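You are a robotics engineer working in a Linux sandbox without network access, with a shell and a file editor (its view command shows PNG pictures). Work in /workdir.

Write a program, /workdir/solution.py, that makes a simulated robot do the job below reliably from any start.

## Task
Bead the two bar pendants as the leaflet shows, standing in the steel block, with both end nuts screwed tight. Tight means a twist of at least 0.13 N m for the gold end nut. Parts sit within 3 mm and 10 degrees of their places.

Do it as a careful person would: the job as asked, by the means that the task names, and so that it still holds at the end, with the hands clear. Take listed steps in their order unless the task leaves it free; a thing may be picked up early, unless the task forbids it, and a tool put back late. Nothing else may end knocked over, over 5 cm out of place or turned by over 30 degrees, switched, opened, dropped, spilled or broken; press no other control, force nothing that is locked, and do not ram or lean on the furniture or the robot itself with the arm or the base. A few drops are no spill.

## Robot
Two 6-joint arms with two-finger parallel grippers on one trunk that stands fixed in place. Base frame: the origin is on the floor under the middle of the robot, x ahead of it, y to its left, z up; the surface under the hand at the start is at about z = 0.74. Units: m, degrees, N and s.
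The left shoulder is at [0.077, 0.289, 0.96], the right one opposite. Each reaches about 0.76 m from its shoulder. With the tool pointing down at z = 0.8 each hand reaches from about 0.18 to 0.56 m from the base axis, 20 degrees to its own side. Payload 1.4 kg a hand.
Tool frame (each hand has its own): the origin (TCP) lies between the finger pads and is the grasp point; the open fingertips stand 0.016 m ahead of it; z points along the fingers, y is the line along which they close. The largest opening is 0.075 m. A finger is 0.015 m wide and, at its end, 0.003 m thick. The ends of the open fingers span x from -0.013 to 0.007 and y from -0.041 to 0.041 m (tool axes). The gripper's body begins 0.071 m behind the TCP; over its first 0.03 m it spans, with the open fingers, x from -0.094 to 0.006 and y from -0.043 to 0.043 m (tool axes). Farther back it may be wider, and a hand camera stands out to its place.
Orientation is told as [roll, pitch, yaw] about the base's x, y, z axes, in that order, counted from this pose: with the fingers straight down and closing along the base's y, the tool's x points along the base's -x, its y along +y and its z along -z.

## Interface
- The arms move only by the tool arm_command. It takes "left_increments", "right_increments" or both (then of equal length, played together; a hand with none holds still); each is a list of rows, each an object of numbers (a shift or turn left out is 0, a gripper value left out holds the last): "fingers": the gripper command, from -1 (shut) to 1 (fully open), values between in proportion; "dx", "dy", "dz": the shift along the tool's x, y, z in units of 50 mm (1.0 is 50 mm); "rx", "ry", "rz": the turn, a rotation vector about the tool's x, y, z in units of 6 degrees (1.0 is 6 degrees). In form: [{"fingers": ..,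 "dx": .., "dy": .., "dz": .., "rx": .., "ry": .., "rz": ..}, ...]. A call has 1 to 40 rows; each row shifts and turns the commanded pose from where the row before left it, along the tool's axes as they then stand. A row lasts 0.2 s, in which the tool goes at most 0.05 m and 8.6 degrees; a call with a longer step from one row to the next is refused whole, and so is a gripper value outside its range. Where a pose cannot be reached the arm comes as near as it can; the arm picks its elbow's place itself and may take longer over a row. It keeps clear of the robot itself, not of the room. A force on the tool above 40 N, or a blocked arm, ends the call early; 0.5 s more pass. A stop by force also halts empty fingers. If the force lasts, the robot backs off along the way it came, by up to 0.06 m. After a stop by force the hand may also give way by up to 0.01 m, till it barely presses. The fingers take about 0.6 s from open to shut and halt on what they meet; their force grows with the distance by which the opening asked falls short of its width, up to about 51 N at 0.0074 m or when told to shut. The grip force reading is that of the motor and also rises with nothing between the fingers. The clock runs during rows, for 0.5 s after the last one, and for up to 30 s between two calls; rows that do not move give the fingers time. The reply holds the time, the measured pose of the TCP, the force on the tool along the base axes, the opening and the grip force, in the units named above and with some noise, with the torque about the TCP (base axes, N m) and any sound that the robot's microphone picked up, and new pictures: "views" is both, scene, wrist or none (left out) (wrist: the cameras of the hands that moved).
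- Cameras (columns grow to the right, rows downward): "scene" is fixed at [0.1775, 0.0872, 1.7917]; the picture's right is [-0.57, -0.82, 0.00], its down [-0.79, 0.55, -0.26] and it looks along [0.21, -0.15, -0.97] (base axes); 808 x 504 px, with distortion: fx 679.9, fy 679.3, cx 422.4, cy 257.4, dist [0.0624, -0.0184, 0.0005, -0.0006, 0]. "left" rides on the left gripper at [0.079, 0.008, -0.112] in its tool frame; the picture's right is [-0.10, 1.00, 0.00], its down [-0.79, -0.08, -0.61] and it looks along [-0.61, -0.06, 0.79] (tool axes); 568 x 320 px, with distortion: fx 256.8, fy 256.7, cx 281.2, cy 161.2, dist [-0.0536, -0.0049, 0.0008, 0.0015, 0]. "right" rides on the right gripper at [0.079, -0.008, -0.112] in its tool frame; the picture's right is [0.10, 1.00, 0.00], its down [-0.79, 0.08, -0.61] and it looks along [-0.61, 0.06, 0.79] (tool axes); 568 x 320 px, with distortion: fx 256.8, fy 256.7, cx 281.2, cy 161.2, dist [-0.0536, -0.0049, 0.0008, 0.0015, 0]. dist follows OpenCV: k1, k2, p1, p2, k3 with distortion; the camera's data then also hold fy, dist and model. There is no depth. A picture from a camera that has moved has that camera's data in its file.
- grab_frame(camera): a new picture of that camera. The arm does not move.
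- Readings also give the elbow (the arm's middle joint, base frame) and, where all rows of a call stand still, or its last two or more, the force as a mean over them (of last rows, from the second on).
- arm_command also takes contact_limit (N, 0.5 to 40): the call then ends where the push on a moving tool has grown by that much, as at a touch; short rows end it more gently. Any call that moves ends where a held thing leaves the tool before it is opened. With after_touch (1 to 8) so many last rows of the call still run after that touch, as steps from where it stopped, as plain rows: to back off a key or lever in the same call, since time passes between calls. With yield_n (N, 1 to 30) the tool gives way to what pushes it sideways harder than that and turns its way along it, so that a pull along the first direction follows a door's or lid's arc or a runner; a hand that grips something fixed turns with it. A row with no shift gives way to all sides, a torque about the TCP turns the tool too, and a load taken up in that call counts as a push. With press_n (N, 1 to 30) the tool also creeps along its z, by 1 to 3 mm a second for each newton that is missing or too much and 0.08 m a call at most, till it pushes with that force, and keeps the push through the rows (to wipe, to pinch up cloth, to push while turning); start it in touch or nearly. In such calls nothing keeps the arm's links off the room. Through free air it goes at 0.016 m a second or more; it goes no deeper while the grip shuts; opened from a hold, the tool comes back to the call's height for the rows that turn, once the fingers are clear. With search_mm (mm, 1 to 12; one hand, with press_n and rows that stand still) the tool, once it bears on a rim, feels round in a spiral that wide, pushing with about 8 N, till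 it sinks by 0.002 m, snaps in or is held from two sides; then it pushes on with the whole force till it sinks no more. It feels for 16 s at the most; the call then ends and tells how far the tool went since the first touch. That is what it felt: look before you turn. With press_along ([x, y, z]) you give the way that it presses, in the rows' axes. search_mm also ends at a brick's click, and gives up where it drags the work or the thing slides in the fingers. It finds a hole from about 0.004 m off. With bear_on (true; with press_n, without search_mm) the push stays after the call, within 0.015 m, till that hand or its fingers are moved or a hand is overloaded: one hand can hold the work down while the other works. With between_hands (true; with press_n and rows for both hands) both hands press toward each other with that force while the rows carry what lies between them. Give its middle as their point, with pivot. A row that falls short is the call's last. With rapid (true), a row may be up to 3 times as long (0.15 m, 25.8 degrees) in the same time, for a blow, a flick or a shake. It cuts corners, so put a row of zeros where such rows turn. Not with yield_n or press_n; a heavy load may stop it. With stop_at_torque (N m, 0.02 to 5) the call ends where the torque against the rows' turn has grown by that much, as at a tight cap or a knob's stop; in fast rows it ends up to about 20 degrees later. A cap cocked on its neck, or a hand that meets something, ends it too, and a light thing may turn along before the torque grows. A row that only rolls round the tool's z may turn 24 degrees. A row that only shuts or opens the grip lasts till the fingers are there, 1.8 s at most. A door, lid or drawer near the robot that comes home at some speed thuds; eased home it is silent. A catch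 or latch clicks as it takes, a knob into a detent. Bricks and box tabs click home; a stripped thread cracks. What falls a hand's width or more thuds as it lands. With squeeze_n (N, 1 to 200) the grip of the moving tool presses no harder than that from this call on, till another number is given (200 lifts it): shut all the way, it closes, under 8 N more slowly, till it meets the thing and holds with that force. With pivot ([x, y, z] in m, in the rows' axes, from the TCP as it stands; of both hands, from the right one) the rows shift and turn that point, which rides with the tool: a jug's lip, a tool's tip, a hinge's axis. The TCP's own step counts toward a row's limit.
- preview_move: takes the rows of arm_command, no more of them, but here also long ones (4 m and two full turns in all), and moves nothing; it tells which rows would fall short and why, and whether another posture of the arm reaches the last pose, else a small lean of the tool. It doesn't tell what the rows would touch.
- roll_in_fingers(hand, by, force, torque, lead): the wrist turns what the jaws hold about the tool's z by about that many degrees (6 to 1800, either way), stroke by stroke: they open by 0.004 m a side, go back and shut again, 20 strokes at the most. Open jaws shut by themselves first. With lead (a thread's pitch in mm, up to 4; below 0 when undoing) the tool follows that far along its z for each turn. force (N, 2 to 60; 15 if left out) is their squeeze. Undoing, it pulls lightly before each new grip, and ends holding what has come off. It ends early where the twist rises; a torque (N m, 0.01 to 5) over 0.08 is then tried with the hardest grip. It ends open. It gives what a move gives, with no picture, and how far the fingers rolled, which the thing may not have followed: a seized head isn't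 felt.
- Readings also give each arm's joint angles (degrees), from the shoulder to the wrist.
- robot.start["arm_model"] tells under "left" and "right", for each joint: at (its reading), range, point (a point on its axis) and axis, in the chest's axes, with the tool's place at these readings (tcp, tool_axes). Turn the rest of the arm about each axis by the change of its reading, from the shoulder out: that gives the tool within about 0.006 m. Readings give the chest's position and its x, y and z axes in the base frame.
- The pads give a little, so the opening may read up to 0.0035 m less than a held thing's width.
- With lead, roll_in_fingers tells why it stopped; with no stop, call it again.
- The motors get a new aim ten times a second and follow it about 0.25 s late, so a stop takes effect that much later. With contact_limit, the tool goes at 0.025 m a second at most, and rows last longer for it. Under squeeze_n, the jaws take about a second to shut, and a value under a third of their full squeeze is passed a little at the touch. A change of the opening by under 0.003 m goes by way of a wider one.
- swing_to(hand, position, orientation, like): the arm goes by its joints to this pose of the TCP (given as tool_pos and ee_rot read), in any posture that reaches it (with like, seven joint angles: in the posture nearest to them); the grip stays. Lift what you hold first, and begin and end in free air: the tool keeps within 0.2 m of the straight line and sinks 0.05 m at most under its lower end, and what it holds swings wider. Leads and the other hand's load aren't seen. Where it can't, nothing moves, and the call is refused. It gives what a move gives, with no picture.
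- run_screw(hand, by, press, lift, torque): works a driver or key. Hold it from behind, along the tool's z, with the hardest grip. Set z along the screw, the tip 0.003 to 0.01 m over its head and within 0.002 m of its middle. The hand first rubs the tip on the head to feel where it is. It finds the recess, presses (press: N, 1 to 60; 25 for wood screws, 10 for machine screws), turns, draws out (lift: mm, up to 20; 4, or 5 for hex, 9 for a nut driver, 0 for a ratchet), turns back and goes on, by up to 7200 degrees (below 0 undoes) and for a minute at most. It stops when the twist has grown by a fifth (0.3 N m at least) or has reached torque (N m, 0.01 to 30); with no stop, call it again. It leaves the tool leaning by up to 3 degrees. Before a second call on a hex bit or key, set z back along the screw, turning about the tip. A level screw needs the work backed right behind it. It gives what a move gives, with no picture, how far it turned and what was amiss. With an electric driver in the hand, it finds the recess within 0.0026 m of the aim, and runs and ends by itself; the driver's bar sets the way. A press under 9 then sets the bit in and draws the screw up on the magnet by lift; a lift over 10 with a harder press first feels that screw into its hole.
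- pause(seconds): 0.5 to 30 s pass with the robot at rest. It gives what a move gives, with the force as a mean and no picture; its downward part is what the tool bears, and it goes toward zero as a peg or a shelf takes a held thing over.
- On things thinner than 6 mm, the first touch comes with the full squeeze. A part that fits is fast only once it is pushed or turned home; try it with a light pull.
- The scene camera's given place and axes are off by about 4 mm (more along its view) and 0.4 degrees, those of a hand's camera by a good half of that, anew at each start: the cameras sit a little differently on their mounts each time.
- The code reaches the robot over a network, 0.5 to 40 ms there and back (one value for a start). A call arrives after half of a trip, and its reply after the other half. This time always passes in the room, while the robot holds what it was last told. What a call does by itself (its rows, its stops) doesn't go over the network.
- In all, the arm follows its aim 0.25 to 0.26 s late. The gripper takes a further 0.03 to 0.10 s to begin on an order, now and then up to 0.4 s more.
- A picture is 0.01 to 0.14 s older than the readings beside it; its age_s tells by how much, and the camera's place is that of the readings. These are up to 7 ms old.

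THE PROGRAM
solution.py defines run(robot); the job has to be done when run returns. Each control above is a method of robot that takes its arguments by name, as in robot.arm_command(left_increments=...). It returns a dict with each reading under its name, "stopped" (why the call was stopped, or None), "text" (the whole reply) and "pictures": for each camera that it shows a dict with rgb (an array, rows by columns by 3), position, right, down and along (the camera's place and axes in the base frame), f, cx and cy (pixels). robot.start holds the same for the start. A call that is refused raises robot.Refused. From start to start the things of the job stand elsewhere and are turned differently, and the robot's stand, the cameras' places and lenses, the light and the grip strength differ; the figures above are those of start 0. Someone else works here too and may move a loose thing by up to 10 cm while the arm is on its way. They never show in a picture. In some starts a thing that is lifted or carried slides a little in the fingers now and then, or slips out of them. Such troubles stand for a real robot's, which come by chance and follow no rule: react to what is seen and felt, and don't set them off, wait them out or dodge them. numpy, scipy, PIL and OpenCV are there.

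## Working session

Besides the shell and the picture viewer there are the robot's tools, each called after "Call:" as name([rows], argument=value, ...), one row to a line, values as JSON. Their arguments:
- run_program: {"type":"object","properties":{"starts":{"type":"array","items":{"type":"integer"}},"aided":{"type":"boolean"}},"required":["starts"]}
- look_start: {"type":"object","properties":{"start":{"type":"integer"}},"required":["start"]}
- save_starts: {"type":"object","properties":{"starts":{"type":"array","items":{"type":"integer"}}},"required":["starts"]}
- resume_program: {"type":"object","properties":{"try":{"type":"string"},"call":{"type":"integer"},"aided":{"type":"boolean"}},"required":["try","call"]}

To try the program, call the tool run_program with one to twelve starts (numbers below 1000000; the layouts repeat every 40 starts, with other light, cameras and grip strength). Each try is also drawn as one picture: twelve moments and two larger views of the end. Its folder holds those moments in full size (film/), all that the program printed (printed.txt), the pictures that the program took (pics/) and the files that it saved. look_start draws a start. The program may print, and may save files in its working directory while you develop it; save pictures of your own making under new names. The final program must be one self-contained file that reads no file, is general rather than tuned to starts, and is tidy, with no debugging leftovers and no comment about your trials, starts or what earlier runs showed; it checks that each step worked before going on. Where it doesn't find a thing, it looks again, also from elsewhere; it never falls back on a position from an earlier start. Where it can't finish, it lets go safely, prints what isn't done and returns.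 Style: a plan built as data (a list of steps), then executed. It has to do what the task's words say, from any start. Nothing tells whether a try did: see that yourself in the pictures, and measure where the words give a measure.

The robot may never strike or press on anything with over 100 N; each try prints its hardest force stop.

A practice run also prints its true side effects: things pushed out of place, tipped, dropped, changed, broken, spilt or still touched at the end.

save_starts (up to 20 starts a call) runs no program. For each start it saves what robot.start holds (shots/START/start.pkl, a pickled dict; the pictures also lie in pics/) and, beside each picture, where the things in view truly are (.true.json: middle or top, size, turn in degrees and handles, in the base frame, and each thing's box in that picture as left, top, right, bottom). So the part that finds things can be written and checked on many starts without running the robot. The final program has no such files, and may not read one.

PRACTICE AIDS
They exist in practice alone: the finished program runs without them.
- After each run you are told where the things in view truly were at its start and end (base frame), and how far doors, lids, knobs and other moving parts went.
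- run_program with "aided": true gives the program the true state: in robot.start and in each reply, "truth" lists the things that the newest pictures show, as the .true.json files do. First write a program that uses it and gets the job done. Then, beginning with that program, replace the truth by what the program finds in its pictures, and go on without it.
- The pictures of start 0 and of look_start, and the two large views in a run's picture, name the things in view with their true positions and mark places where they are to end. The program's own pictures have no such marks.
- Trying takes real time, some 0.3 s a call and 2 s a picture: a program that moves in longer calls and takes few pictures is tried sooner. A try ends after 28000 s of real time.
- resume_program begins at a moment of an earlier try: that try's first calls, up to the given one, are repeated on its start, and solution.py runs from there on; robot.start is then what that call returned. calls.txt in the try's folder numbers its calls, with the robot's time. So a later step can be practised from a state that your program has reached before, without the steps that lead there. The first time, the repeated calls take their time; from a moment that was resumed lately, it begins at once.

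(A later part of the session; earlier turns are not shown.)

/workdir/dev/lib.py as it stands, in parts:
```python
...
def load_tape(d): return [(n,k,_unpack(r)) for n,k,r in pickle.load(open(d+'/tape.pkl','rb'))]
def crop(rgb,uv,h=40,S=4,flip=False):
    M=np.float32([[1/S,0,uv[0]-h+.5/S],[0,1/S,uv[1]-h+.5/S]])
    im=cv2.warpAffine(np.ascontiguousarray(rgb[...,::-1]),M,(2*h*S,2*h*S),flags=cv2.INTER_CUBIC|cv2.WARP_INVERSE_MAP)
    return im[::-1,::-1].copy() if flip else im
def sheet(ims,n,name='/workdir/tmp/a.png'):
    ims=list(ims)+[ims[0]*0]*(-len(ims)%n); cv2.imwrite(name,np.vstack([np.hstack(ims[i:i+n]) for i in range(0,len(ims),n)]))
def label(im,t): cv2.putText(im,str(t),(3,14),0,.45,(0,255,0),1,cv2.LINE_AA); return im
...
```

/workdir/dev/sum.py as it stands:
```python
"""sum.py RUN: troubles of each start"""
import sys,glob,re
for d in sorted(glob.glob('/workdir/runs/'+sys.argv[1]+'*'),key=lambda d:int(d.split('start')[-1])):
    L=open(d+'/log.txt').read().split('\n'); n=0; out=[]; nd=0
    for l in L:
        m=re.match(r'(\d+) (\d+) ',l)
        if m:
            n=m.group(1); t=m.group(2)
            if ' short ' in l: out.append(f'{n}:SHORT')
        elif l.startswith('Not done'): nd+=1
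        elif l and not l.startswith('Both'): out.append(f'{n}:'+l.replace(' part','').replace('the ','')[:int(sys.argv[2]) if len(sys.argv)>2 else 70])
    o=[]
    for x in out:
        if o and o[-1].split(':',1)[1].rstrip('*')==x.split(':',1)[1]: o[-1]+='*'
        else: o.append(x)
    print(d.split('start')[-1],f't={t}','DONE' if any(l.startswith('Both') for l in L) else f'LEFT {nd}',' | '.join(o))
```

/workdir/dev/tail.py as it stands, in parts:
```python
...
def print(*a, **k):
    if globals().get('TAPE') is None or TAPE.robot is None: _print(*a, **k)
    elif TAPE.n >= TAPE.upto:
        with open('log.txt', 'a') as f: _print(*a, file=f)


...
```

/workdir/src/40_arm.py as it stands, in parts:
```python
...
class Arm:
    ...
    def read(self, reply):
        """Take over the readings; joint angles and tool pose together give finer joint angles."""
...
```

Call:
run_program(starts=[283,286,288,290,299,304,310,312,314,315,316,318], aided=true)

```text
start 283: the program ran to its end; ended at 1098 s after 618 calls; force stops 0; side effects: none; picture: runs/034_start283/film.png
truly, at the start (base frame, m): gold pendant bar middle [0.525, -0.12, 0.79], turned -90.0 degrees; red bead middle [0.325, 0.016, 0.746], turned 69.0 degrees; white bead middle [0.448, 0.448, 0.746], turned -58.0 degrees; black bead middle [0.569, 0.014, 0.756], turned 153.0 degrees; white bead middle [0.336, 0.25, 0.746], turned 113.0 degrees; gold pendant bar middle [0.525, -0.18, 0.79], turned -90.0 degrees; green bead middle [0.411, -0.014, 0.756], turned 93.0 degrees; blue bead middle [0.415, 0.405, 0.746], turned 15.0 degrees; yellow bead middle [0.619, -0.03, 0.746], turned -158.0 degrees; blue bead middle [0.563, 0.398, 0.746], turned -120.0 degrees; gold end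 nut middle [0.522, -0.084, 0.758], turned -79.0 degrees; gold end nut middle [0.568, -0.243, 0.758], turned 119.0 degrees; purple bead middle [0.42, 0.272, 0.756], turned -90.0 degrees; steel beading block middle [0.485, 0.05, 0.763], turned -90.0 degrees; grey beading board middle [0.475, 0.05, 0.752], turned -90.0 degrees; pink bead middle [0.475, 0.32, 0.756], turned -90.0 degrees
truly, at the end (base frame, m): gold pendant bar middle [0.485, 0.085, 0.802], turned -95.0 degrees; red bead middle [0.485, 0.084, 0.791], turned 77.0 degrees; white bead middle [0.485, 0.084, 0.802], turned -154.0 degrees; black bead middle [0.485, 0.084, 0.814], turned 14.0 degrees; white bead middle [0.485, 0.085, 0.826], turned -79.0 degrees; gold pendant bar middle [0.485, 0.015, 0.802], turned -95.0 degrees; green bead middle [0.484, 0.015, 0.791], turned 104.0 degrees; blue bead middle [0.484, 0.015, 0.802], turned -39.0 degrees; yellow bead middle [0.485, 0.015, 0.814], turned 150.0 degrees; blue bead middle [0.485, 0.015, 0.826], turned 136.0 degrees; gold end nut middle [0.485, 0.085, 0.84], turned -170.0 degrees; gold end nut middle [0.485, 0.015, 0.84], turned 90.0 degrees; purple bead middle [0.42, 0.272, 0.756], turned -90.0 degrees; pink bead middle [0.475, 0.32, 0.756], turned -90.0 degrees
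calls 618 pictures 100

start 286: the program ran to its end; ended at 1189 s after 616 calls; force stops 0; side effects: none; picture: runs/034_start286/film.png
truly, at the start (base frame, m): gold pendant bar middle [0.525, -0.27, 0.79], turned -90.0 degrees; red bead middle [0.33, 0.137, 0.746], turned -56.0 degrees; white bead middle [0.313, 0.223, 0.746], turned 112.0 degrees; black bead middle [0.56, 0.139, 0.756], turned 71.0 degrees; white bead middle [0.546, 0.244, 0.746], turned 56.0 degrees; gold pendant bar middle [0.525, -0.33, 0.79], turned -90.0 degrees; green bead middle [0.324, 0.1, 0.746], turned 55.0 degrees; blue bead middle [0.314, -0.139, 0.746], turned -44.0 degrees; yellow bead middle [0.62, -0.057, 0.746], turned -81.0 degrees; blue bead middle [0.31, -0.029, 0.746], turned 43.0 degrees; gold end nut middle [0.598, -0.247, 0.748], turned 66.0 degrees; gold end nut middle [0.478, -0.405, 0.758], turned -169.0 degrees; purple bead middle [0.42, 0.122, 0.756], turned -90.0 degrees; pink bead middle [0.475, 0.17, 0.756], turned -90.0 degrees; steel beading block middle [0.485, -0.1, 0.763], turned -90.0 degrees; grey beading board middle [0.475, -0.1, 0.752], turned -90.0 degrees
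truly, at the end (base frame, m): gold pendant bar middle [0.485, -0.065, 0.802], turned -95.0 degrees; red bead middle [0.485, -0.065, 0.791], turned -94.0 degrees; white bead middle [0.485, -0.065, 0.826], turned 99.0 degrees; black bead middle [0.485, -0.065, 0.814], turned 41.0 degrees; white bead middle [0.485, -0.065, 0.802], turned 12.0 degrees; gold pendant bar middle [0.485, -0.135, 0.802], turned -95.0 degrees; green bead middle [0.484, -0.135, 0.791], turned 10.0 degrees; blue bead middle [0.484, -0.135, 0.826], turned -61.0 degrees; yellow bead middle [0.484, -0.135, 0.814], turned 74.0 degrees; blue bead middle [0.485, -0.135, 0.802], turned 13.0 degrees; gold end nut middle [0.485, -0.065, 0.84], turned 48.0 degrees; gold end nut middle [0.485, -0.135, 0.84], turned 149.0 degrees; purple bead middle [0.42, 0.122, 0.756], turned -90.0 degrees; pink bead middle [0.475, 0.17, 0.756], turned -90.0 degrees
calls 616 pictures 123

start 288: the program ran to its end; ended at 1196 s after 681 calls; force stops 0; side effects: none; picture: runs/034_start288/film.png
truly, at the start (base frame, m): gold pendant bar middle [0.525, -0.22, 0.79], turned -90.0 degrees; red bead middle [0.331, -0.059, 0.746], turned -128.0 degrees; white bead middle [0.409, 0.246, 0.756], turned 101.0 degrees; black bead middle [0.558, 0.036, 0.756], turned 120.0 degrees; white bead middle [0.642, -0.085, 0.746], turned -69.0 degrees; gold pendant bar middle [0.525, -0.28, 0.79], turned -90.0 degrees; green bead middle [0.617, 0.139, 0.746], turned 60.0 degrees; blue bead middle [0.46, -0.2, 0.756], turned 156.0 degrees; yellow bead middle [0.482, 0.256, 0.756], turned 114.0 degrees; blue bead middle [0.384, 0.181, 0.756], turned -66.0 degrees; gold end nut middle [0.415, -0.169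, 0.758], turned -60.0 degrees; gold end nut middle [0.481, -0.353, 0.758], turned -143.0 degrees; purple bead middle [0.42, 0.172, 0.756], turned -90.0 degrees; pink bead middle [0.475, 0.22, 0.756], turned -90.0 degrees; steel beading block middle [0.485, -0.05, 0.763], turned -90.0 degrees; grey beading board middle [0.475, -0.05, 0.752], turned -90.0 degrees
truly, at the end (base frame, m): gold pendant bar middle [0.485, -0.015, 0.802], turned -95.0 degrees; red bead middle [0.485, -0.014, 0.791], turned -129.0 degrees; white bead middle [0.485, -0.015, 0.802], turned 73.0 degrees; black bead middle [0.485, -0.015, 0.814], turned 107.0 degrees; white bead middle [0.485, -0.015, 0.826], turned -56.0 degrees; gold pendant bar middle [0.485, -0.085, 0.802], turned -95.0 degrees; green bead middle [0.485, -0.085, 0.791], turned 22.0 degrees; blue bead middle [0.485, -0.085, 0.826], turned 164.0 degrees; yellow bead middle [0.485, -0.085, 0.814], turned 65.0 degrees; blue bead middle [0.485, -0.085, 0.802], turned -101.0 degrees; gold end nut middle [0.485, -0.015, 0.84], turned -89.0 degrees; gold end nut middle [0.485, -0.085, 0.84], turned -175.0 degrees; purple bead middle [0.42, 0.172, 0.756], turned -90.0 degrees; pink bead middle [0.475, 0.22, 0.756], turned -90.0 degrees
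calls 681 pictures 123

start 290: the program ran to its end; ended at 988 s after 533 calls; force stops 0; side effects: none; picture: runs/034_start290/film.png
truly, at the start (base frame, m): gold pendant bar middle [0.525, -0.27, 0.79], turned -90.0 degrees; red bead middle [0.578, -0.161, 0.756], turned -58.0 degrees; white bead middle [0.581, 0.198, 0.756], turned -127.0 degrees; black bead middle [0.474, 0.249, 0.746], turned -152.0 degrees; white bead middle [0.344, -0.036, 0.746], turned 20.0 degrees; gold pendant bar middle [0.525, -0.33, 0.79], turned -90.0 degrees; green bead middle [0.316, -0.118, 0.746], turned 95.0 degrees; blue bead middle [0.402, -0.124, 0.756], turned 39.0 degrees; yellow bead middle [0.634, -0.14, 0.746], turned 162.0 degrees; blue bead middle [0.529, 0.276, 0.746], turned -170.0 degrees; gold end nut middle [0.487, -0.231, 0.758], turned -158.0 degrees; gold end nut middle [0.435, -0.33, 0.758], turned -90.0 degrees; purple bead middle [0.42, 0.122, 0.756], turned -90.0 degrees; pink bead middle [0.475, 0.17, 0.756], turned -90.0 degrees; steel beading block middle [0.485, -0.1, 0.763], turned -90.0 degrees; grey beading board middle [0.475, -0.1, 0.752], turned -90.0 degrees
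truly, at the end (base frame, m): gold pendant bar middle [0.485, -0.065, 0.802], turned -95.0 degrees; red bead middle [0.485, -0.065, 0.791], turned -46.0 degrees; white bead middle [0.485, -0.065, 0.802], turned -159.0 degrees; black bead middle [0.484, -0.065, 0.814], turned 159.0 degrees; gold pendant bar middle [0.485, -0.135, 0.802], turned -95.0 degrees; green bead middle [0.485, -0.135, 0.791], turned 81.0 degrees; blue bead middle [0.484, -0.135, 0.826], turned 27.0 degrees; yellow bead middle [0.484, -0.135, 0.814], turned 164.0 degrees; blue bead middle [0.484, -0.135, 0.802], turned 128.0 degrees; gold end nut middle [0.485, -0.065, 0.84], turned -178.0 degrees; gold end nut middle [0.485, -0.135, 0.84], turned -133.0 degrees; purple bead middle [0.42, 0.122, 0.756], turned -90.0 degrees; pink bead middle [0.475, 0.17, 0.756], turned -90.0 degrees; yellow polishing cloth middle [0.64, 0.427, 0.757]
calls 533 pictures 100

start 299: the program ran to its end; ended at 1034 s after 553 calls; force stops 0; side effects: none; picture: runs/034_start299/film.png
truly, at the start (base frame, m): gold pendant bar middle [0.525, -0.27, 0.79], turned -90.0 degrees; red bead middle [0.379, 0.051, 0.756], turned 177.0 degrees; white bead middle [0.522, 0.078, 0.756], turned -117.0 degrees; black bead middle [0.554, 0.012, 0.756], turned 132.0 degrees; white bead middle [0.645, -0.106, 0.746], turned 101.0 degrees; gold pendant bar middle [0.525, -0.33, 0.79], turned -90.0 degrees; green bead middle [0.461, 0.246, 0.746], turned 142.0 degrees; blue bead middle [0.336, -0.204, 0.746], turned -76.0 degrees; yellow bead middle [0.411, -0.031, 0.756], turned -47.0 degrees; blue bead middle [0.549, -0.062, 0.756], turned 123.0 degrees; gold end nut middle [0.557, -0.189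, 0.758], turned 71.0 degrees; gold end nut middle [0.566, -0.366, 0.758], turned 179.0 degrees; purple bead middle [0.42, 0.122, 0.756], turned -90.0 degrees; pink bead middle [0.475, 0.17, 0.756], turned -90.0 degrees; steel beading block middle [0.485, -0.1, 0.763], turned -90.0 degrees; grey beading board middle [0.475, -0.1, 0.752], turned -90.0 degrees
truly, at the end (base frame, m): gold pendant bar middle [0.485, -0.065, 0.802], turned -95.0 degrees; red bead middle [0.485, -0.065, 0.791], turned 155.0 degrees; white bead middle [0.485, -0.065, 0.802], turned -146.0 degrees; black bead middle [0.485, -0.065, 0.814], turned 66.0 degrees; white bead middle [0.485, -0.065, 0.826], turned 12.0 degrees; gold pendant bar middle [0.485, -0.135, 0.802], turned -95.0 degrees; green bead middle [0.484, -0.135, 0.791], turned 91.0 degrees; blue bead middle [0.485, -0.135, 0.826], turned -73.0 degrees; yellow bead middle [0.485, -0.135, 0.814], turned -73.0 degrees; blue bead middle [0.485, -0.135, 0.802], turned 66.0 degrees; gold end nut middle [0.485, -0.065, 0.84], turned 37.0 degrees; gold end nut middle [0.485, -0.135, 0.84], turned 144.0 degrees; pink bead middle [0.475, 0.17, 0.756], turned -90.0 degrees; purple bead middle [0.42, 0.122, 0.756], turned -90.0 degrees; yellow polishing cloth middle [0.64, 0.427, 0.757]
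calls 553 pictures 108

start 304: the program ran to its end; ended at 895 s after 426 calls; force stops 0; side effects: none; picture: runs/034_start304/film.png
truly, at the start (base frame, m): gold pendant bar middle [0.425, -0.17, 0.79], turned -90.0 degrees; red bead middle [0.483, 0.096, 0.756], turned 159.0 degrees; white bead middle [0.407, 0.088, 0.756], turned -40.0 degrees; black bead middle [0.307, 0.032, 0.756], turned 103.0 degrees; white bead middle [0.517, 0.046, 0.746], turned 134.0 degrees; gold pendant bar middle [0.425, -0.23, 0.79], turned -90.0 degrees; green bead middle [0.316, 0.165, 0.756], turned -173.0 degrees; blue bead middle [0.428, 0.132, 0.756], turned -78.0 degrees; yellow bead middle [0.469, 0.039, 0.756], turned 26.0 degrees; blue bead middle [0.227, 0.192, 0.746], turned 92.0 degrees; gold end nut middle [0.356, -0.138, 0.758], turned 6.0 degrees; gold end nut middle [0.502, -0.253, 0.748], turned 37.0 degrees; steel beading block middle [0.385, 0.0, 0.763], turned -90.0 degrees; grey beading board middle [0.375, 0.0, 0.752], turned -90.0 degrees; purple bead middle [0.32, 0.222, 0.756], turned -90.0 degrees; pink bead middle [0.375, 0.27, 0.756], turned -90.0 degrees
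truly, at the end (base frame, m): gold pendant bar middle [0.385, 0.035, 0.802], turned -95.0 degrees; red bead middle [0.385, 0.035, 0.791], turned 148.0 degrees; white bead middle [0.385, 0.035, 0.802], turned 5.0 degrees; black bead middle [0.385, 0.035, 0.814], turned 106.0 degrees; white bead middle [0.385, 0.035, 0.826], turned 116.0 degrees; gold pendant bar middle [0.385, -0.035, 0.802], turned -95.0 degrees; green bead middle [0.384, -0.035, 0.791], turned 155.0 degrees; blue bead middle [0.385, -0.035, 0.802], turned -134.0 degrees; yellow bead middle [0.385, -0.035, 0.814], turned 1.0 degrees; blue bead middle [0.385, -0.035, 0.826], turned 66.0 degrees; gold end nut middle [0.385, 0.035, 0.84], turned -23.0 degrees; gold end nut middle [0.385, -0.035, 0.84], turned 8.0 degrees; pink bead middle [0.375, 0.27, 0.756], turned -90.0 degrees; purple bead middle [0.32, 0.222, 0.756], turned -90.0 degrees; yellow polishing cloth middle [0.54, 0.527, 0.757]; teal display cloth middle [0.555, -0.535, 0.766]
calls 426 pictures 95

start 310: the program ran to its end; ended at 974 s after 473 calls; force stops 0; side effects: none; picture: runs/034_start310/film.png
truly, at the start (base frame, m): gold pendant bar middle [0.425, -0.22, 0.79], turned -90.0 degrees; red bead middle [0.232, 0.047, 0.746], turned 88.0 degrees; white bead middle [0.46, 0.146, 0.756], turned -14.0 degrees; black bead middle [0.23, 0.245, 0.746], turned -155.0 degrees; white bead middle [0.307, -0.102, 0.756], turned 104.0 degrees; gold pendant bar middle [0.425, -0.28, 0.79], turned -90.0 degrees; green bead middle [0.444, 0.013, 0.756], turned 77.0 degrees; blue bead middle [0.281, 0.174, 0.756], turned -49.0 degrees; yellow bead middle [0.326, -0.022, 0.756], turned 37.0 degrees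; blue bead middle [0.523, 0.197, 0.746], turned 42.0 degrees; gold end nut middle [0.463, -0.165, 0.758], turned 41.0 degrees; gold end nut middle [0.345, -0.295, 0.758], turned 85.0 degrees; steel beading block middle [0.385, -0.05, 0.763], turned -90.0 degrees; grey beading board middle [0.375, -0.05, 0.752], turned -90.0 degrees; purple bead middle [0.32, 0.172, 0.756], turned -90.0 degrees; pink bead middle [0.375, 0.22, 0.756], turned -90.0 degrees
truly, at the end (base frame, m): gold pendant bar middle [0.385, -0.015, 0.802], turned -95.0 degrees; red bead middle [0.385, -0.015, 0.791], turned 80.0 degrees; white bead middle [0.385, -0.015, 0.802], turned -47.0 degrees; black bead middle [0.385, -0.015, 0.814], turned 166.0 degrees; white bead middle [0.385, -0.015, 0.826], turned 112.0 degrees; gold pendant bar middle [0.385, -0.085, 0.802], turned -95.0 degrees; green bead middle [0.384, -0.085, 0.791], turned 99.0 degrees; blue bead middle [0.384, -0.085, 0.826], turned -95.0 degrees; yellow bead middle [0.384, -0.085, 0.814], turned 14.0 degrees; blue bead middle [0.384, -0.085, 0.802], turned -13.0 degrees; gold end nut middle [0.385, -0.015, 0.84], turned 15.0 degrees; gold end nut middle [0.385, -0.085, 0.84], turned 52.0 degrees; yellow polishing cloth middle [0.54, 0.477, 0.757]; teal display cloth middle [0.555, -0.585, 0.766]
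calls 473 pictures 117

start 312: the program ran to its end; ended at 1044 s after 570 calls; force stops 0; side effects: none; picture: runs/034_start312/film.png
truly, at the start (base frame, m): gold pendant bar middle [0.525, -0.27, 0.79], turned -90.0 degrees; red bead middle [0.412, -0.059, 0.756], turned 21.0 degrees; white bead middle [0.546, -0.019, 0.756], turned 63.0 degrees; black bead middle [0.397, 0.186, 0.756], turned -34.0 degrees; white bead middle [0.488, 0.06, 0.756], turned -105.0 degrees; gold pendant bar middle [0.525, -0.33, 0.79], turned -90.0 degrees; green bead middle [0.351, 0.073, 0.746], turned 92.0 degrees; blue bead middle [0.525, 0.089, 0.756], turned 89.0 degrees; yellow bead middle [0.406, 0.079, 0.756], turned 70.0 degrees; blue bead middle [0.553, -0.089, 0.756], turned -28.0 degrees; gold end nut middle [0.465, -0.234, 0.758], turned -80.0 degrees; gold end nut middle [0.593, -0.377, 0.748], turned -117.0 degrees; purple bead middle [0.42, 0.122, 0.756], turned -90.0 degrees; pink bead middle [0.475, 0.17, 0.756], turned -90.0 degrees; steel beading block middle [0.485, -0.1, 0.763], turned -90.0 degrees; grey beading board middle [0.475, -0.1, 0.752], turned -90.0 degrees
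truly, at the end (base frame, m): gold pendant bar middle [0.485, -0.065, 0.802], turned -95.0 degrees; red bead middle [0.485, -0.065, 0.791], turned 10.0 degrees; white bead middle [0.485, -0.065, 0.826], turned 89.0 degrees; white bead middle [0.485, -0.065, 0.802], turned -118.0 degrees; gold pendant bar middle [0.485, -0.135, 0.802], turned -95.0 degrees; green bead middle [0.484, -0.134, 0.791], turned 63.0 degrees; blue bead middle [0.484, -0.135, 0.802], turned 59.0 degrees; yellow bead middle [0.484, -0.135, 0.814], turned 102.0 degrees; blue bead middle [0.484, -0.135, 0.826], turned -78.0 degrees; gold end nut middle [0.485, -0.065, 0.84], turned -87.0 degrees; gold end nut middle [0.485, -0.135, 0.84], turned -162.0 degrees; yellow polishing cloth middle [0.64, 0.427, 0.757]
calls 570 pictures 112

start 314: the program ran to its end; ended at 989 s after 470 calls; force stops 0; side effects: none; picture: runs/034_start314/film.png
truly, at the start (base frame, m): gold pendant bar middle [0.425, -0.17, 0.79], turned -90.0 degrees; red bead middle [0.508, -0.04, 0.746], turned -179.0 degrees; white bead middle [0.328, -0.017, 0.756], turned 125.0 degrees; black bead middle [0.231, -0.067, 0.746], turned 58.0 degrees; white bead middle [0.385, 0.351, 0.746], turned 48.0 degrees; gold pendant bar middle [0.425, -0.23, 0.79], turned -90.0 degrees; green bead middle [0.23, 0.167, 0.746], turned 56.0 degrees; blue bead middle [0.242, 0.021, 0.746], turned -70.0 degrees; yellow bead middle [0.245, 0.074, 0.746], turned -67.0 degrees; blue bead middle [0.483, -0.094, 0.756], turned 69.0 degrees; gold end nut middle [0.335, -0.17, 0.758], turned -90.0 degrees; gold end nut middle [0.437, -0.302, 0.758], turned -47.0 degrees; purple bead middle [0.32, 0.222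, 0.756], turned -90.0 degrees; steel beading block middle [0.385, 0.0, 0.763], turned -90.0 degrees; grey beading board middle [0.375, 0.0, 0.752], turned -90.0 degrees; pink bead middle [0.375, 0.27, 0.756], turned -90.0 degrees
truly, at the end (base frame, m): gold pendant bar middle [0.385, 0.035, 0.802], turned -95.0 degrees; red bead middle [0.385, 0.035, 0.791], turned -161.0 degrees; white bead middle [0.385, 0.035, 0.826], turned 95.0 degrees; black bead middle [0.385, 0.035, 0.814], turned 11.0 degrees; white bead middle [0.385, 0.035, 0.802], turned -18.0 degrees; gold pendant bar middle [0.385, -0.035, 0.802], turned -95.0 degrees; green bead middle [0.384, -0.035, 0.791], turned 52.0 degrees; blue bead middle [0.384, -0.035, 0.802], turned -28.0 degrees; yellow bead middle [0.385, -0.035, 0.814], turned -124.0 degrees; blue bead middle [0.385, -0.035, 0.826], turned 70.0 degrees; gold end nut middle [0.385, 0.035, 0.84], turned -120.0 degrees; gold end nut middle [0.385, -0.035, 0.84], turned -74.0 degrees; pink bead middle [0.375, 0.27, 0.756], turned -90.0 degrees; purple bead middle [0.32, 0.222, 0.756], turned -90.0 degrees; yellow polishing cloth middle [0.54, 0.527, 0.757]; teal display cloth middle [0.555, -0.535, 0.766]
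calls 470 pictures 121

start 315: the program ran to its end; ended at 1018 s after 499 calls; force stops 1, the hardest at 40 N; side effects: none; picture: runs/034_start315/film.png
truly, at the start (base frame, m): gold pendant bar middle [0.425, -0.12, 0.79], turned -90.0 degrees; red bead middle [0.289, 0.036, 0.756], turned -44.0 degrees; white bead middle [0.473, 0.256, 0.756], turned 42.0 degrees; black bead middle [0.425, 0.19, 0.756], turned -109.0 degrees; white bead middle [0.371, 0.42, 0.746], turned -95.0 degrees; gold pendant bar middle [0.425, -0.18, 0.79], turned -90.0 degrees; green bead middle [0.281, 0.081, 0.756], turned 136.0 degrees; blue bead middle [0.23, 0.397, 0.746], turned -21.0 degrees; yellow bead middle [0.364, 0.142, 0.756], turned -96.0 degrees; blue bead middle [0.232, 0.227, 0.746], turned 42.0 degrees; gold end nut middle [0.448, -0.046, 0.758], turned -79.0 degrees; gold end nut middle [0.377, -0.202, 0.758], turned -19.0 degrees; steel beading block middle [0.385, 0.05, 0.763], turned -90.0 degrees; grey beading board middle [0.375, 0.05, 0.752], turned -90.0 degrees; purple bead middle [0.32, 0.272, 0.756], turned -90.0 degrees; pink bead middle [0.375, 0.32, 0.756], turned -90.0 degrees
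truly, at the end (base frame, m): gold pendant bar middle [0.385, 0.085, 0.802], turned -95.0 degrees; red bead middle [0.385, 0.084, 0.791], turned -59.0 degrees; white bead middle [0.385, 0.084, 0.826], turned -13.0 degrees; black bead middle [0.385, 0.084, 0.814], turned -134.0 degrees; white bead middle [0.385, 0.084, 0.802], turned -149.0 degrees; gold pendant bar middle [0.385, 0.015, 0.802], turned -95.0 degrees; green bead middle [0.385, 0.015, 0.791], turned 115.0 degrees; blue bead middle [0.384, 0.015, 0.802], turned -160.0 degrees; yellow bead middle [0.384, 0.015, 0.814], turned -112.0 degrees; blue bead middle [0.385, 0.015, 0.826], turned 8.0 degrees; gold end nut middle [0.385, 0.085, 0.84], turned -107.0 degrees; gold end nut middle [0.385, 0.015, 0.84], turned -61.0 degrees; purple bead middle [0.32, 0.272, 0.756], turned -90.0 degrees; pink bead middle [0.375, 0.32, 0.756], turned -90.0 degrees; teal display cloth middle [0.555, -0.485, 0.766]; yellow polishing cloth middle [0.54, 0.577, 0.757]
calls 499 pictures 127

start 316: the program ran to its end; ended at 1036 s after 524 calls; force stops 0; side effects: none; picture: runs/034_start316/film.png
truly, at the start (base frame, m): gold pendant bar middle [0.475, -0.17, 0.79], turned -90.0 degrees; red bead middle [0.551, 0.003, 0.746], turned -115.0 degrees; white bead middle [0.372, 0.081, 0.756], turned 88.0 degrees; black bead middle [0.529, 0.243, 0.756], turned -32.0 degrees; white bead middle [0.379, -0.006, 0.756], turned 34.0 degrees; gold pendant bar middle [0.475, -0.23, 0.79], turned -90.0 degrees; green bead middle [0.462, 0.153, 0.756], turned 70.0 degrees; blue bead middle [0.47, -0.094, 0.756], turned -177.0 degrees; yellow bead middle [0.519, 0.303, 0.756], turned 165.0 degrees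; blue bead middle [0.514, 0.162, 0.756], turned -166.0 degrees; gold end nut middle [0.55, -0.123, 0.748], turned -19.0 degrees; gold end nut middle [0.547, -0.251, 0.748], turned 12.0 degrees; purple bead middle [0.37, 0.222, 0.756], turned -90.0 degrees; pink bead middle [0.425, 0.27, 0.756], turned -90.0 degrees; steel beading block middle [0.435, 0.0, 0.763], turned -90.0 degrees; grey beading board middle [0.425, 0.0, 0.752], turned -90.0 degrees
truly, at the end (base frame, m): gold pendant bar middle [0.435, 0.035, 0.802], turned -95.0 degrees; red bead middle [0.436, 0.035, 0.791], turned -107.0 degrees; white bead middle [0.435, 0.034, 0.802], turned 76.0 degrees; black bead middle [0.435, 0.034, 0.814], turned -70.0 degrees; white bead middle [0.435, 0.035, 0.826], turned 16.0 degrees; gold pendant bar middle [0.435, -0.035, 0.802], turned -95.0 degrees; green bead middle [0.434, -0.035, 0.791], turned 34.0 degrees; blue bead middle [0.434, -0.035, 0.826], turned -175.0 degrees; yellow bead middle [0.435, -0.035, 0.814], turned 116.0 degrees; blue bead middle [0.435, -0.035, 0.802], turned 159.0 degrees; gold end nut middle [0.435, 0.035, 0.84], turned -32.0 degrees; gold end nut middle [0.435, -0.035, 0.84], turned -12.0 degrees; purple bead middle [0.37, 0.222, 0.756], turned -90.0 degrees; pink bead middle [0.425, 0.27, 0.756], turned -90.0 degrees; yellow polishing cloth middle [0.59, 0.527, 0.757]; teal display cloth middle [0.605, -0.535, 0.766]
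calls 524 pictures 127

start 318: the program ran to its end; ended at 919 s after 443 calls; force stops 0; side effects: none; picture: runs/034_start318/film.png
truly, at the start (base frame, m): gold pendant bar middle [0.425, -0.22, 0.79], turned -90.0 degrees; red bead middle [0.525, -0.067, 0.746], turned -73.0 degrees; white bead middle [0.282, -0.122, 0.756], turned 50.0 degrees; black bead middle [0.45, -0.081, 0.756], turned -133.0 degrees; white bead middle [0.219, 0.014, 0.746], turned -97.0 degrees; gold pendant bar middle [0.425, -0.28, 0.79], turned -90.0 degrees; green bead middle [0.433, 0.299, 0.746], turned 18.0 degrees; yellow bead middle [0.335, -0.139, 0.756], turned -53.0 degrees; blue bead middle [0.523, -0.108, 0.746], turned -50.0 degrees; gold end nut middle [0.396, -0.16, 0.758], turned 133.0 degrees; gold end nut middle [0.342, -0.308, 0.758], turned 14.0 degrees; purple bead middle [0.32, 0.172, 0.756], turned -90.0 degrees; pink bead middle [0.375, 0.22, 0.756], turned -90.0 degrees; steel beading block middle [0.385, -0.05, 0.763], turned -90.0 degrees; grey beading board middle [0.375, -0.05, 0.752], turned -90.0 degrees; teal display cloth middle [0.555, -0.585, 0.766]
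truly, at the end (base frame, m): gold pendant bar middle [0.385, -0.015, 0.802], turned -95.0 degrees; red bead middle [0.385, -0.015, 0.791], turned -68.0 degrees; white bead middle [0.385, -0.015, 0.826], turned 62.0 degrees; black bead middle [0.385, -0.015, 0.814], turned -109.0 degrees; white bead middle [0.385, -0.015, 0.802], turned -95.0 degrees; gold pendant bar middle [0.385, -0.085, 0.802], turned -95.0 degrees; green bead middle [0.385, -0.085, 0.791], turned -35.0 degrees; blue bead middle [0.385, -0.085, 0.802], turned -80.0 degrees; yellow bead middle [0.385, -0.085, 0.814], turned -60.0 degrees; blue bead middle [0.385, -0.085, 0.826], turned -64.0 degrees; gold end nut middle [0.385, -0.015, 0.84], turned 130.0 degrees; gold end nut middle [0.385, -0.085, 0.84], turned -12.0 degrees; pink bead middle [0.375, 0.22, 0.756], turned -90.0 degrees; purple bead middle [0.32, 0.172, 0.756], turned -90.0 degrees; yellow polishing cloth middle [0.54, 0.477, 0.757]; teal display cloth middle [0.555, -0.585, 0.766]
calls 443 pictures 101
```

```bash
cd /workdir; python3 dev/sum.py 034; grep -c EXCEPTION runs/034*/log.txt | grep -v ":0"; grep -h "pulled" runs/034*/log.txt | awk '{printf "%s ", $4}'; echo; grep -h "through" runs/034*/log.txt | wc -l; grep -n '!!!!' runs/034*/log.txt | cut -c1-220; python3 - <<'EOF'
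import pickle,glob
for d in sorted(glob.glob('/workdir/runs/034*')):
    T=pickle.load(open(d+'/tape.pkl','rb'))
    for i,(n,k,r) in enumerate(T):
        t=r.get('text','')
        for l in t.split('\n'):
            if any(w in l for w in ('leant','crack','thud','sound','heard')): print(d[-3:],i,l[:160])
EOF
```

```text
283 t=1089 DONE 
286 t=1181 DONE 
288 t=1186 DONE 145:146 220 | 145:string red (left): red did not go on
290 t=979 DONE 
299 t=1025 DONE 
304 t=886 DONE 
310 t=965 DONE 153:SHORT | 153:156 280 | 153:string black (left): right arm was stopped on its way
312 t=1035 DONE 112:112 185 | 112:string green (right): green is not where it was seen
314 t=979 DONE 123:123 223 | 123:string white (left): white is not where it was seen
315 t=1008 DONE 128:!!!! stopped 129 stopped in row 3 (left hand): force on tool passed it | 129:SHORT | 199:199 335 | 199:string white (left): white bead went down beside bar | 222:222 388 | 222:string white (left): white is not where it was seen
316 t=1026 DONE 70:70 140 | 70:string red (left): red is not where it was seen | 248:248 412 | 248:string white (left): white bead went down beside bar
318 t=910 DONE 
0.222 0.211 0.222 0.243 0.215 0.216 0.201 0.218 0.231 0.217 0.204 0.222 0.226 0.214 0.224 0.038 0.21 0.205 0.206 0.231 0.254 0.212 0.21 0.201 0.202 
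98
runs/034_start315/log.txt:193:!!!! stopped 129 stopped in row 3 (left hand): the force on the tool passed its limit at 40 N (the readings are from after the stop); the commanded pose is now the measured one
```

```bash
cd /workdir; cat dev/lg.sh dev/tr.py; python3 - <<'EOF'
import pickle,glob
for s in (290,312):
    T=pickle.load(open(f'/workdir/runs/034_start{s}/tape.pkl','rb'))
    last={}
    for i,(n,k,r) in enumerate(T):
        tr=[t for t in r.get('truth') or [] if t['name'].startswith(('white','black')) and 'bead' in t['name']]
        if len(tr)==3: last=(i,[(t['name'],t['centre']) for t in tr])
    print(s,last)
EOF
sh dev/lg.sh 034_start315 112 225 'look|line up' 170
```

```text
#!/bin/bash
# lg.sh RUN_startN from to [exclude regex]
awk -v a=$2 -v b=$3 '($1+0>=a && $1+0<=b)' /workdir/runs/$1/log.txt | grep -v -E "${4:-line up|colour|look }" | cut -c1-${5:-150}
"""tr.py RUN from to name: true places of the named things, where they change, and the moving tool"""
exec(open('/workdir/dev/lib.py').read())
T=pickle.load(open('/workdir/runs/'+sys.argv[1]+'/tape.pkl','rb')); last=None
for i in range(int(sys.argv[2]),min(len(T),int(sys.argv[3])+1)):
    n,k,r=T[i]; h='left' if 'left_increments' in k else 'right'
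    s=[(*np.round(np.array(t['centre'])*1e3).astype(int).tolist(),round(t.get('tilt',0))) for t in r.get('truth') or [] if sys.argv[4] in t['name']]
    if s and s!=last: print(i,h[0],(np.array(r[h+'_tool_pos'])*1e3).round(),round(r[h+'_opening']*1e3,1),*s); last=s
290 (533, [('white bead', [0.485, -0.065, 0.802]), ('black bead', [0.484, -0.065, 0.814]), ('white bead', [0.485, -0.065, 0.826])])
312 (570, [('white bead', [0.485, -0.065, 0.826]), ('black bead', [0.485, -0.065, 0.814]), ('white bead', [0.485, -0.065, 0.802])])
112 200 seen at -0.2
112 200 sighted white [-0.05  0.25  0.  ] 0.78 [378.25 423.34 746.  ]
112 200 off [1.13 0.17 0.08]
113 202 shut 13.2
114 204 hold [-0.44 -0.62 13.6 ] [-0.35 -0.62  0.13] 0.31
117 210 hold [-0.79 -0.25 13.73] [-0.35  0.38  0.13] 0.5
117 210 rod [ 0.45 -0.64  0.  ] 0.62
117 210   over [ 1.62 -1.52 15.01]
119 212     lower [12.23  0.96] [0.69 1.22]
121 214     lower [10.47  0.7 ] [0.69 1.21]
121 214     down [-1.2   0.74 -5.3 ] [-0.01  0.69 -0.01  0.16  0.1  -0.  ]
122 216 lowered [-0.49  0.29 -0.26]
122 216 through [ 0.5  -0.22  0.  ] 0.57 0.57
125 220 on bar white [ 0.06 -0.2   0.  ] 0.65
125 220 ===== string blue right 0
125 220 grip blue [239.27 399.23 746.  ] left [90. 12.] [ 0.58  0.   12.56] True
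126 226 sighted blue [-0.54  0.87  0.  ] 1.16 [238.73 400.1  746.  ]
126 226 colour blue [-0.04  0.39 -0.32] 1.7
129 231 short []
130 231     lower [7.29 5.1 ] [-0.   0.6]
131 232     lower [5.1  4.94] [1.8  0.59]
131 232 touch 0.1
132 233 seen at 0.1
132 233 sighted blue [-0.09  0.53  0.  ] 1.08 [238.65 400.63 746.  ]
132 233 off [ 0.14  0.82 -0.02]
133 235 shut 13.2
134 236 hold [ 0.57  0.   12.55] [-0.37  0.    0.08] 0.83
135 243 hold [ 0.33 -0.25 12.61] [-0.24 -0.25  0.05] 0.9
135 243 rod [-0.23 -0.47  0.  ] 0.57
135 243   over [-0.05  0.05 14.71]
137 246     lower [11.05  0.52] [0.66 1.35]
138 247     lower [10.52  1.21] [0.77 1.34]
138 247     down [-0.83  1.1  -4.79] [ 0.01  0.77  0.09 -0.09  0.02  0.04]
139 248     lower [3.71 0.22] [0.8  1.33]
139 248     again [-2.38  0.51 -8.28] [-0.07  0.8   0.01 -0.01 -0.09  0.03]
140 250 lowered [-1.71  0.28 -2.07]
140 250 through [-1.29  0.77  0.  ] 0.49 0.45
143 254 on bar blue [-0.61  0.25  0.  ] 1.0
143 254 ===== string black left 0
143 254 grip black [433.77 192.73 756.  ] left [-15.  21.] [ 1.    0.   13.07] True
144 257 sighted black [0.46 0.24 0.  ] 1.04 [434.24 192.97 756.  ]
144 257 colour black [ 0.09 -0.08 -0.58] 0.1
147 261     lower [8.57 4.78] [1.3  1.19]
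147 261 touch 0.2
148 262 seen at -0.6
148 262 sighted black [0.2  0.59 0.  ] 0.73 [434.44 193.57 756.  ]
148 262 off [0.67 1.45 0.52]
149 264 shut 13.9
152 267 hold [-1.18 -0.13 13.91] [-1.52 -0.12  0.58] 0.62
153 270 hold [-1.18 -0.13 13.91] [ 0.  0. -0.] 0.64
153 270 rod [ 0.09 -0.53  0.  ] 0.58
153 270   over [-2.15 -0.51 14.09]
155 272     lower [11.34  1.17] [0.69 1.21]
161 278     lower [11.71  2.25] [0.94 1.21]
162 279     lower [ 2.25 -1.45] [0.71 1.2 ]
162 279     down [-0.46  1.53 -7.45] [ 0.09  0.71  0.01  0.03 -0.2  -0.04]
163 281 lowered [-1.11  0.32 -2.28]
163 281 through [-0.72  0.38  0.  ] 0.56 0.55
166 284 on bar black [-0.57  0.11  0.  ] 1.03
166 284 ===== string yellow right 0
166 284 grip yellow [373.27 144.23 756.  ] left [-30.  28.] [ 1.31  0.   13.3 ] True
167 287 sighted yellow [0.04 0.86 0.  ] 1.12 [373.32 145.09 756.  ]
167 287 colour yellow [ 0.15 -0.49 -0.41] 1.4
170 292     lower [8.27 4.55] [1.4  1.06]
170 292 touch 0.5
171 293 seen at -0.7
171 293 sighted yellow [0.42 0.17 0.  ] 0.95 [373.74 145.26 756.  ]
171 293 off [1.22 0.08 0.6 ]
172 294 shut 13.1
173 296 hold [-1.05  0.12 14.51] [-1.33  0.12  0.69] 0.4
174 299 hold [-0.38 -0.   14.17] [ 0.66 -0.12 -0.35] 0.62
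174 299 rod [ 0.67 -1.17  0.  ] 0.49
174 299   over [-1.92  0.78 14.  ]
176 302     lower [12.05  1.58] [0.78 1.35]
177 303     lower [11.58 -0.34] [0.74 1.34]
177 303     down [-1.5   1.24 -6.34] [ 0.09  0.74 -0.03  0.1  -0.12 -0.09]
178 305 lowered [-0.45  1.06 -0.5 ]
178 305 through [ 0.91 -1.04  0.  ] 0.49 0.48
181 309 on bar yellow [-0.96  0.4   0.  ] 0.9
181 309 ===== string white left 0
181 309 grip white [481.77 258.73 756.  ] left [-0. 21.] [ 1.    0.   13.07] True
182 312 sighted white [ 0.65 -1.05  0.  ] 0.64 [482.43 257.68 756.  ]
182 312 colour white [ 0.03 -0.04  0.08] 0.0
182 312 resting 2.18 1.98
186 318     lower [9.57 5.21] [1.3 1.3]
187 319     lower [5.21 5.06] [1.93 1.3 ]
187 319 touch -0.1
188 320 seen at -0.2
188 320 sighted white [0.04 0.62 0.  ] 0.8 [482.47 258.3  756.  ]
188 320 off [-0.59  1.37  0.18]
189 322 shut 13.9
192 325 hold [ 0.95  0.   13.09] [-0.47  0.    0.18] 0.59
193 328 hold [ 0.95  0.   13.09] [ 0.  0. -0.] 0.53
193 328 rod [ 0.53 -0.87  0.  ] 0.59
193 328   over [-1.29  2.47 12.08]
195 330     lower [8.97 0.95] [0.72 1.21]
198 334     lower [11.49 -0.  ] [0.52 1.21]
198 334     down [-0.81  1.05 -6.  ] [-0.04  0.52  0.09 -0.   -0.    0.02]
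199 335 lowered [0.85 0.01 1.58]
199 335 through [1.43 5.   0.  ] 0.33 0.16
199 335
199 335 ===== string white left 1
200 336 put down [328.48 108.09 756.01] [-36.  21.] 0
201 339 hold [-2.31  0.   14.35] [-3.26  0.    1.26] 0.23
203 341     lower [6.05 3.36] [1.38 0.98]
203 341 landed [-4.1   4.37 -0.64] 1.123058728326173
219 380 bars 0.13 0.10
219 380 survey blue:0.84/4.9 pink:0.75/5.0 purple:0.68/4.4 nut:0.66/4.6 nut:0.64/4.4 white:0.61/4.0
219 380 parts blue[242. 228.] pink[384. 321.] purple[329. 272.] nut[458. -43.] nut[ 386. -200.] white[322. 114.]
219 380 grip white [322.27 113.73 756.  ] right [60. 21.] [ 1.    0.   13.07] True
222 388 sighted white [ 1.37 -3.46  0.  ] 0.07 [323.64 110.28 756.  ]
222 388
222 388 ===== string white left 2
```

```bash
cd /workdir; python3 dev/tr.py 034_start315 186 245 white; echo; python3 dev/tr.py 034_start316 235 275 white; sh dev/lg.sh 034_start316 236 275 'look|line up' 170; python3 - <<'EOF'
import pickle,glob,numpy as np
T=pickle.load(open('/workdir/runs/034_start315/tape.pkl','rb'))
for i in range(126,134):
    n,k,r=T[i]; print(i,n,len(k.get('left_increments',[])),r['left_tool_pos'],r['left_force'],r['left_moment'],r['left_joint angles'])
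print(T[129][1]); print(T[129][2]['text'][:900])
EOF
```

```text
186 l [470. 256. 764.] 27.3 (473, 256, 756, 0) (385, 85, 803, 0)
189 l [470. 256. 764.] 13.9 (473, 254, 756, 0) (385, 85, 803, 0)
190 l [469. 256. 782.] 13.9 (471, 255, 774, 0) (385, 85, 803, 0)
193 l [382.  91. 867.] 13.9 (385, 87, 859, 0) (385, 85, 803, 0)
194 l [385.  87. 868.] 13.9 (387, 83, 859, 1) (385, 85, 803, 0)
195 l [384.  89. 860.] 13.9 (385, 84, 852, 1) (385, 85, 803, 0)
196 l [385.  88. 861.] 13.9 (387, 83, 852, 1) (385, 85, 803, 0)
197 l [385.  89. 860.] 13.9 (386, 84, 852, 1) (385, 85, 803, 0)
198 l [382.  90. 849.] 13.9 (384, 85, 840, 2) (385, 85, 803, 1)
199 l [383.  88. 840.] 13.9 (385, 85, 831, 0) (385, 85, 803, 0)
200 l [383.  89. 839.] 13.9 (385, 85, 830, 0) (385, 85, 803, 0)
201 l [314. 111. 777.] 13.5 (320, 107, 768, 0) (385, 85, 803, 0)
202 l [309. 114. 767.] 13.5 (315, 110, 759, 0) (385, 85, 803, 0)
203 l [308. 116. 765.] 13.5 (313, 111, 756, 1) (385, 85, 803, 0)
205 l [308. 116. 765.] 24.5 (313, 111, 756, 0) (385, 85, 803, 0)
220 r [314. 104. 794.] 26.6 (288, 39, 756, 0) (385, 85, 803, 0)

235 l [373. -11. 771.] 27.1 (434, 35, 803, 0) (379, -6, 756, 0)
236 l [372. -12. 771.] 13.8 (434, 35, 803, 0) (379, -7, 756, 0)
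237 l [374. -11. 790.] 13.8 (434, 35, 803, 0) (379, -7, 774, 1)
238 l [429.  34. 873.] 13.8 (434, 35, 803, 0) (434, 35, 859, 1)
239 l [435.  31. 875.] 13.8 (434, 35, 803, 0) (439, 32, 861, 1)
240 l [433.  32. 865.] 13.8 (434, 35, 803, 0) (438, 33, 851, 0)
241 l [432.  32. 862.] 13.8 (434, 35, 803, 0) (436, 34, 849, 1)
243 l [430.  30. 863.] 13.8 (434, 35, 803, 0) (435, 32, 848, 1)
244 l [429.  32. 862.] 13.8 (434, 35, 803, 0) (434, 33, 848, 1)
245 l [431.  32. 862.] 13.8 (434, 35, 803, 0) (435, 34, 848, 1)
246 l [429.  33. 855.] 13.8 (434, 34, 803, 1) (434, 34, 841, 2)
247 l [429.  34. 851.] 13.8 (434, 35, 803, 1) (433, 35, 837, 2)
248 l [428.  32. 841.] 13.8 (434, 34, 803, 1) (433, 34, 826, 0)
250 l [362.  55. 782.] 13.8 (435, 35, 803, 0) (368, 56, 768, 0)
251 l [361.  55. 772.] 13.8 (435, 35, 803, 0) (367, 58, 759, 1)
252 l [360.  56. 769.] 13.8 (435, 35, 803, 0) (365, 59, 756, 2)
253 l [360.  56. 770.] 13.8 (435, 35, 803, 0) (366, 59, 756, 2)
254 l [360.  56. 770.] 24.9 (435, 35, 803, 0) (365, 59, 756, 0)
236 396 shut 13.8
237 398 hold [ 0.2  -0.   13.69] [-1.58  0.    0.75] 0.31
238 401 hold [ 0.54 -0.   13.53] [ 0.34  0.   -0.16] 0.64
238 401 rod [ 0.25 -0.66  0.  ] 0.63
238 401   over [-1.46 -0.02 13.84]
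240 404     lower [12.3   2.71] [0.95 1.42]
241 405     lower [2.71 0.16] [1.09 1.41]
246 410     lower [9.89 2.06] [0.92 1.4 ]
247 410     lower [ 2.06 -1.18] [0.76 1.4 ]
247 410     down [-1.3   1.3  -7.18] [-0.09  0.76  0.01  0.01  0.02  0.03]
248 412 lowered [-0.6   0.28 -1.39]
248 412 through [-4.27  3.56  0.  ] 0.39 0.31
248 412
248 412 ===== string white left 1
249 413 put down [369.67  58.26 756.02] [-38.  25.] 0
250 416 hold [ 0.32 -0.   13.64] [-0.23  0.    0.11] 0.3
252 418     lower [6.86 3.73] [1.3  1.18]
252 418 landed [-4.11  2.99 -0.27] 1.5137821993765728
270 459 bars 0.12 0.08
270 459 survey blue:0.90/4.9 pink:0.82/4.3 purple:0.81/4.9 nut:0.68/4.8 white:0.68/4.0 nut:0.55/3.5
270 459 parts blue[470. -92.] pink[424. 273.] purple[369. 225.] nut[ 551. -120.] white[365.  62.] nut[ 547. -248.]
270 459 grip white [365.42  62.34 756.  ] right [45. 21.] [ 1.    0.   13.07] True
271 466 sighted white [-0.24 -0.27  0.  ] 0.81 [365.18  62.07 756.  ]
271 466 colour white [ 0.04 -0.04 -0.08] 0.0
274 471     lower [9.61 4.06] [1.18 1.46]
275 472     lower [4.06 3.86] [1.66 1.45]
275 472 touch 1.1
126 arm_command 29 [0.2297, 0.3903, 0.7806] [-0.3, 0.6, 0.4] [0.01, 0.04, -0.01] [-31.2, 5.1, 0.0, 150.1, 21.4, 99.2, 58.4]
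127 arm_command 8 [0.2281, 0.3909, 0.7589] [-0.3, 0.5, 0.4] [-0.01, 0.03, -0.02] [-31.6, 10.8, 0.0, 151.6, 14.5, 99.0, 58.4]
128 arm_command 2 [0.2334, 0.3942, 0.7587] [0.6, -0.6, 0.2] [-0.03, 0.03, -0.02] [-31.6, 10.9, 0.0, 151.6, 13.1, 99.1, 58.5]
129 arm_command 3 [0.232, 0.3929, 0.7565] [-0.3, -0.9, 2.1] [0.07, -0.08, 0.02] [-31.5, 11.5, 0.0, 151.6, 13.0, 99.1, 58.6]
130 swing_to 0 [0.232, 0.393, 0.7565] [0.0, -0.7, 1.2] [0.02, -0.07, 0.0] [-31.5, 11.5, 0.0, 151.6, 13.0, 99.1, 58.6]
131 arm_command 2 [0.2321, 0.3926, 0.7565] [-2.1, -0.5, 11.2] [0.05, -0.19, 0.02] [-31.4, 11.9, 0.0, 151.1, 13.6, 99.1, 58.6]
132 arm_command 2 [0.2323, 0.3927, 0.7566] [0.2, 1.0, 2.4] [0.03, -0.13, 0.0] [-31.5, 11.8, 0.0, 151.1, 13.5, 99.1, 58.5]
133 arm_command 2 [0.2329, 0.3936, 0.7566] [0.9, 1.4, 0.2] [0.01, 0.05, -0.04] [-31.5, 11.8, 0.0, 151.1, 13.3, 99.1, 58.6]
{'left_increments': [{'dx': 0.088, 'dy': 0.122, 'dz': 0.06999999999999999, 'rx': -0.2783333333333333, 'ry': 0.16, 'rz': 0.03666666666666667}, {'dx': 0.033999999999999996, 'dy': 0.044, 'dz': 0.04, 'rx': -0.105, 'ry': 0.06333333333333334, 'rz': 0.02}, {'dx': 0.033999999999999996, 'dy': 0.044, 'dz': 0.041999999999999996, 'rx': -0.10333333333333333, 'ry': 0.06333333333333334, 'rz': 0.018333333333333333}], 'views': 'none'}
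t: 230.6
left_tool_pos: [0.232, 0.3929, 0.7565]
left_ee_rot: [1.4, -9.8, 90.3]
left_force: [-0.3, -0.9, 2.1]
left_moment: [0.07, -0.08, 0.02]
left_opening: 0.0271
left_grip_force: 0.1
left_joint angles: [-31.5, 11.5, 0.0, 151.6, 13.0, 99.1, 58.6]
left_elbow: [0.1196, 0.3425, 1.2186]
right_tool_pos: [0.2282, -0.4016, 0.9655]
right_ee_rot: [-1.8, -9.2, -26.3]
right_force: [0.4, -0.3, -0.5]
right_moment: [0.04, -0.01, 0.02]
right_opening: 0.0243
right_grip_force: 0.0
right_joint angles: [-29.3, -15.7, 0.0, 120.5, 65.9, 91.4, -3.0]
right_elbow: [0.013, -0.2721, 1.2119]
left joints allow a turn about the tool's z of: [30.0, -20.0]
chest position: [0.0001, 0.0, 0.9601]
chest axes: [[1.0, 0.0, 0.0], [0.0, 1.0, 0.0], [0.0, 0.0, 1.0]]
stops so far: 1, the hardest at 40 N
stopped in row 3 (left hand): the force on the tool passed its limit at 40 N (the readings are from after the stop); the comman
```

```bash
cd /workdir; grep -h "through" runs/034*/log.txt | sed 's/.*through//' | tr -d '[]' | awk '{d=sqrt($1*$1+$2*$2); if (d>2 || $5<0.3) print}'; cat dev/strip.py
```

```text
 -14.6   -6.07   0.   0.26 0.24
  1.49 -1.57  0.   0.43 0.4
 -8.88 -5.82  0.   0.33 0.31
  0.89 -2.23  0.   0.47 0.42
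 2.22 1.53 0.   0.47 0.44
 1.9  1.06 0.   0.4 0.34
 1.43 5.   0.   0.33 0.16
 -12.41   8.46   0.   0.46 0.42
 -4.27  3.56  0.   0.39 0.31
  1.43 -1.47  0.   0.54 0.5
"""strip.py run from [to] [h S n dy]: crops around the fingertips"""
import sys
exec(open('/workdir/dev/lib.py').read())
a=sys.argv[1:]; d=a[0] if '/' in a[0] else sorted(glob.glob('/workdir/runs/'+a[0]+'*'))[-1]
v=[int(x) for x in a[1:]]; v+= [0,9999,36,4,5,0][len(v):]
T=load_tape(d); ims=[]
for i,(n,k,r) in enumerate(T):
    if v[0]<=i<=v[1] and r.get('pictures'):
        for h,p in r['pictures'].items():
            if h=='scene': continue
            ims.append(label(crop(p['rgb'],(280,125-v[5]),v[2],v[3],True) if v[2] else np.ascontiguousarray(p['rgb'][::-1,::-1,::-1]),f'{i} {h[0]}'))
sheet(ims,v[4])
```

```bash
cd /workdir; cat > tmp/t.py <<'EOF'
exec(open('/workdir/dev/lib.py').read())
import re
ims=[]
for d,ns in (('034_start315',(199,122,178)),('034_start316',(248,))):
    T=load_tape('runs/'+d)
    for n in ns:
        for h,p in T[n][2]['pictures'].items(): ims.append(label(crop(p['rgb'],(280,135),45,4,True),f'{d[-3:]} {n}'))
sheet(ims,4)
EOF
python3 tmp/t.py; grep -l "beside" runs/*/log.txt; grep -n "through" runs/031*/log.txt | head -20
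```

```text
runs/034_start315/log.txt
runs/034_start316/log.txt
```

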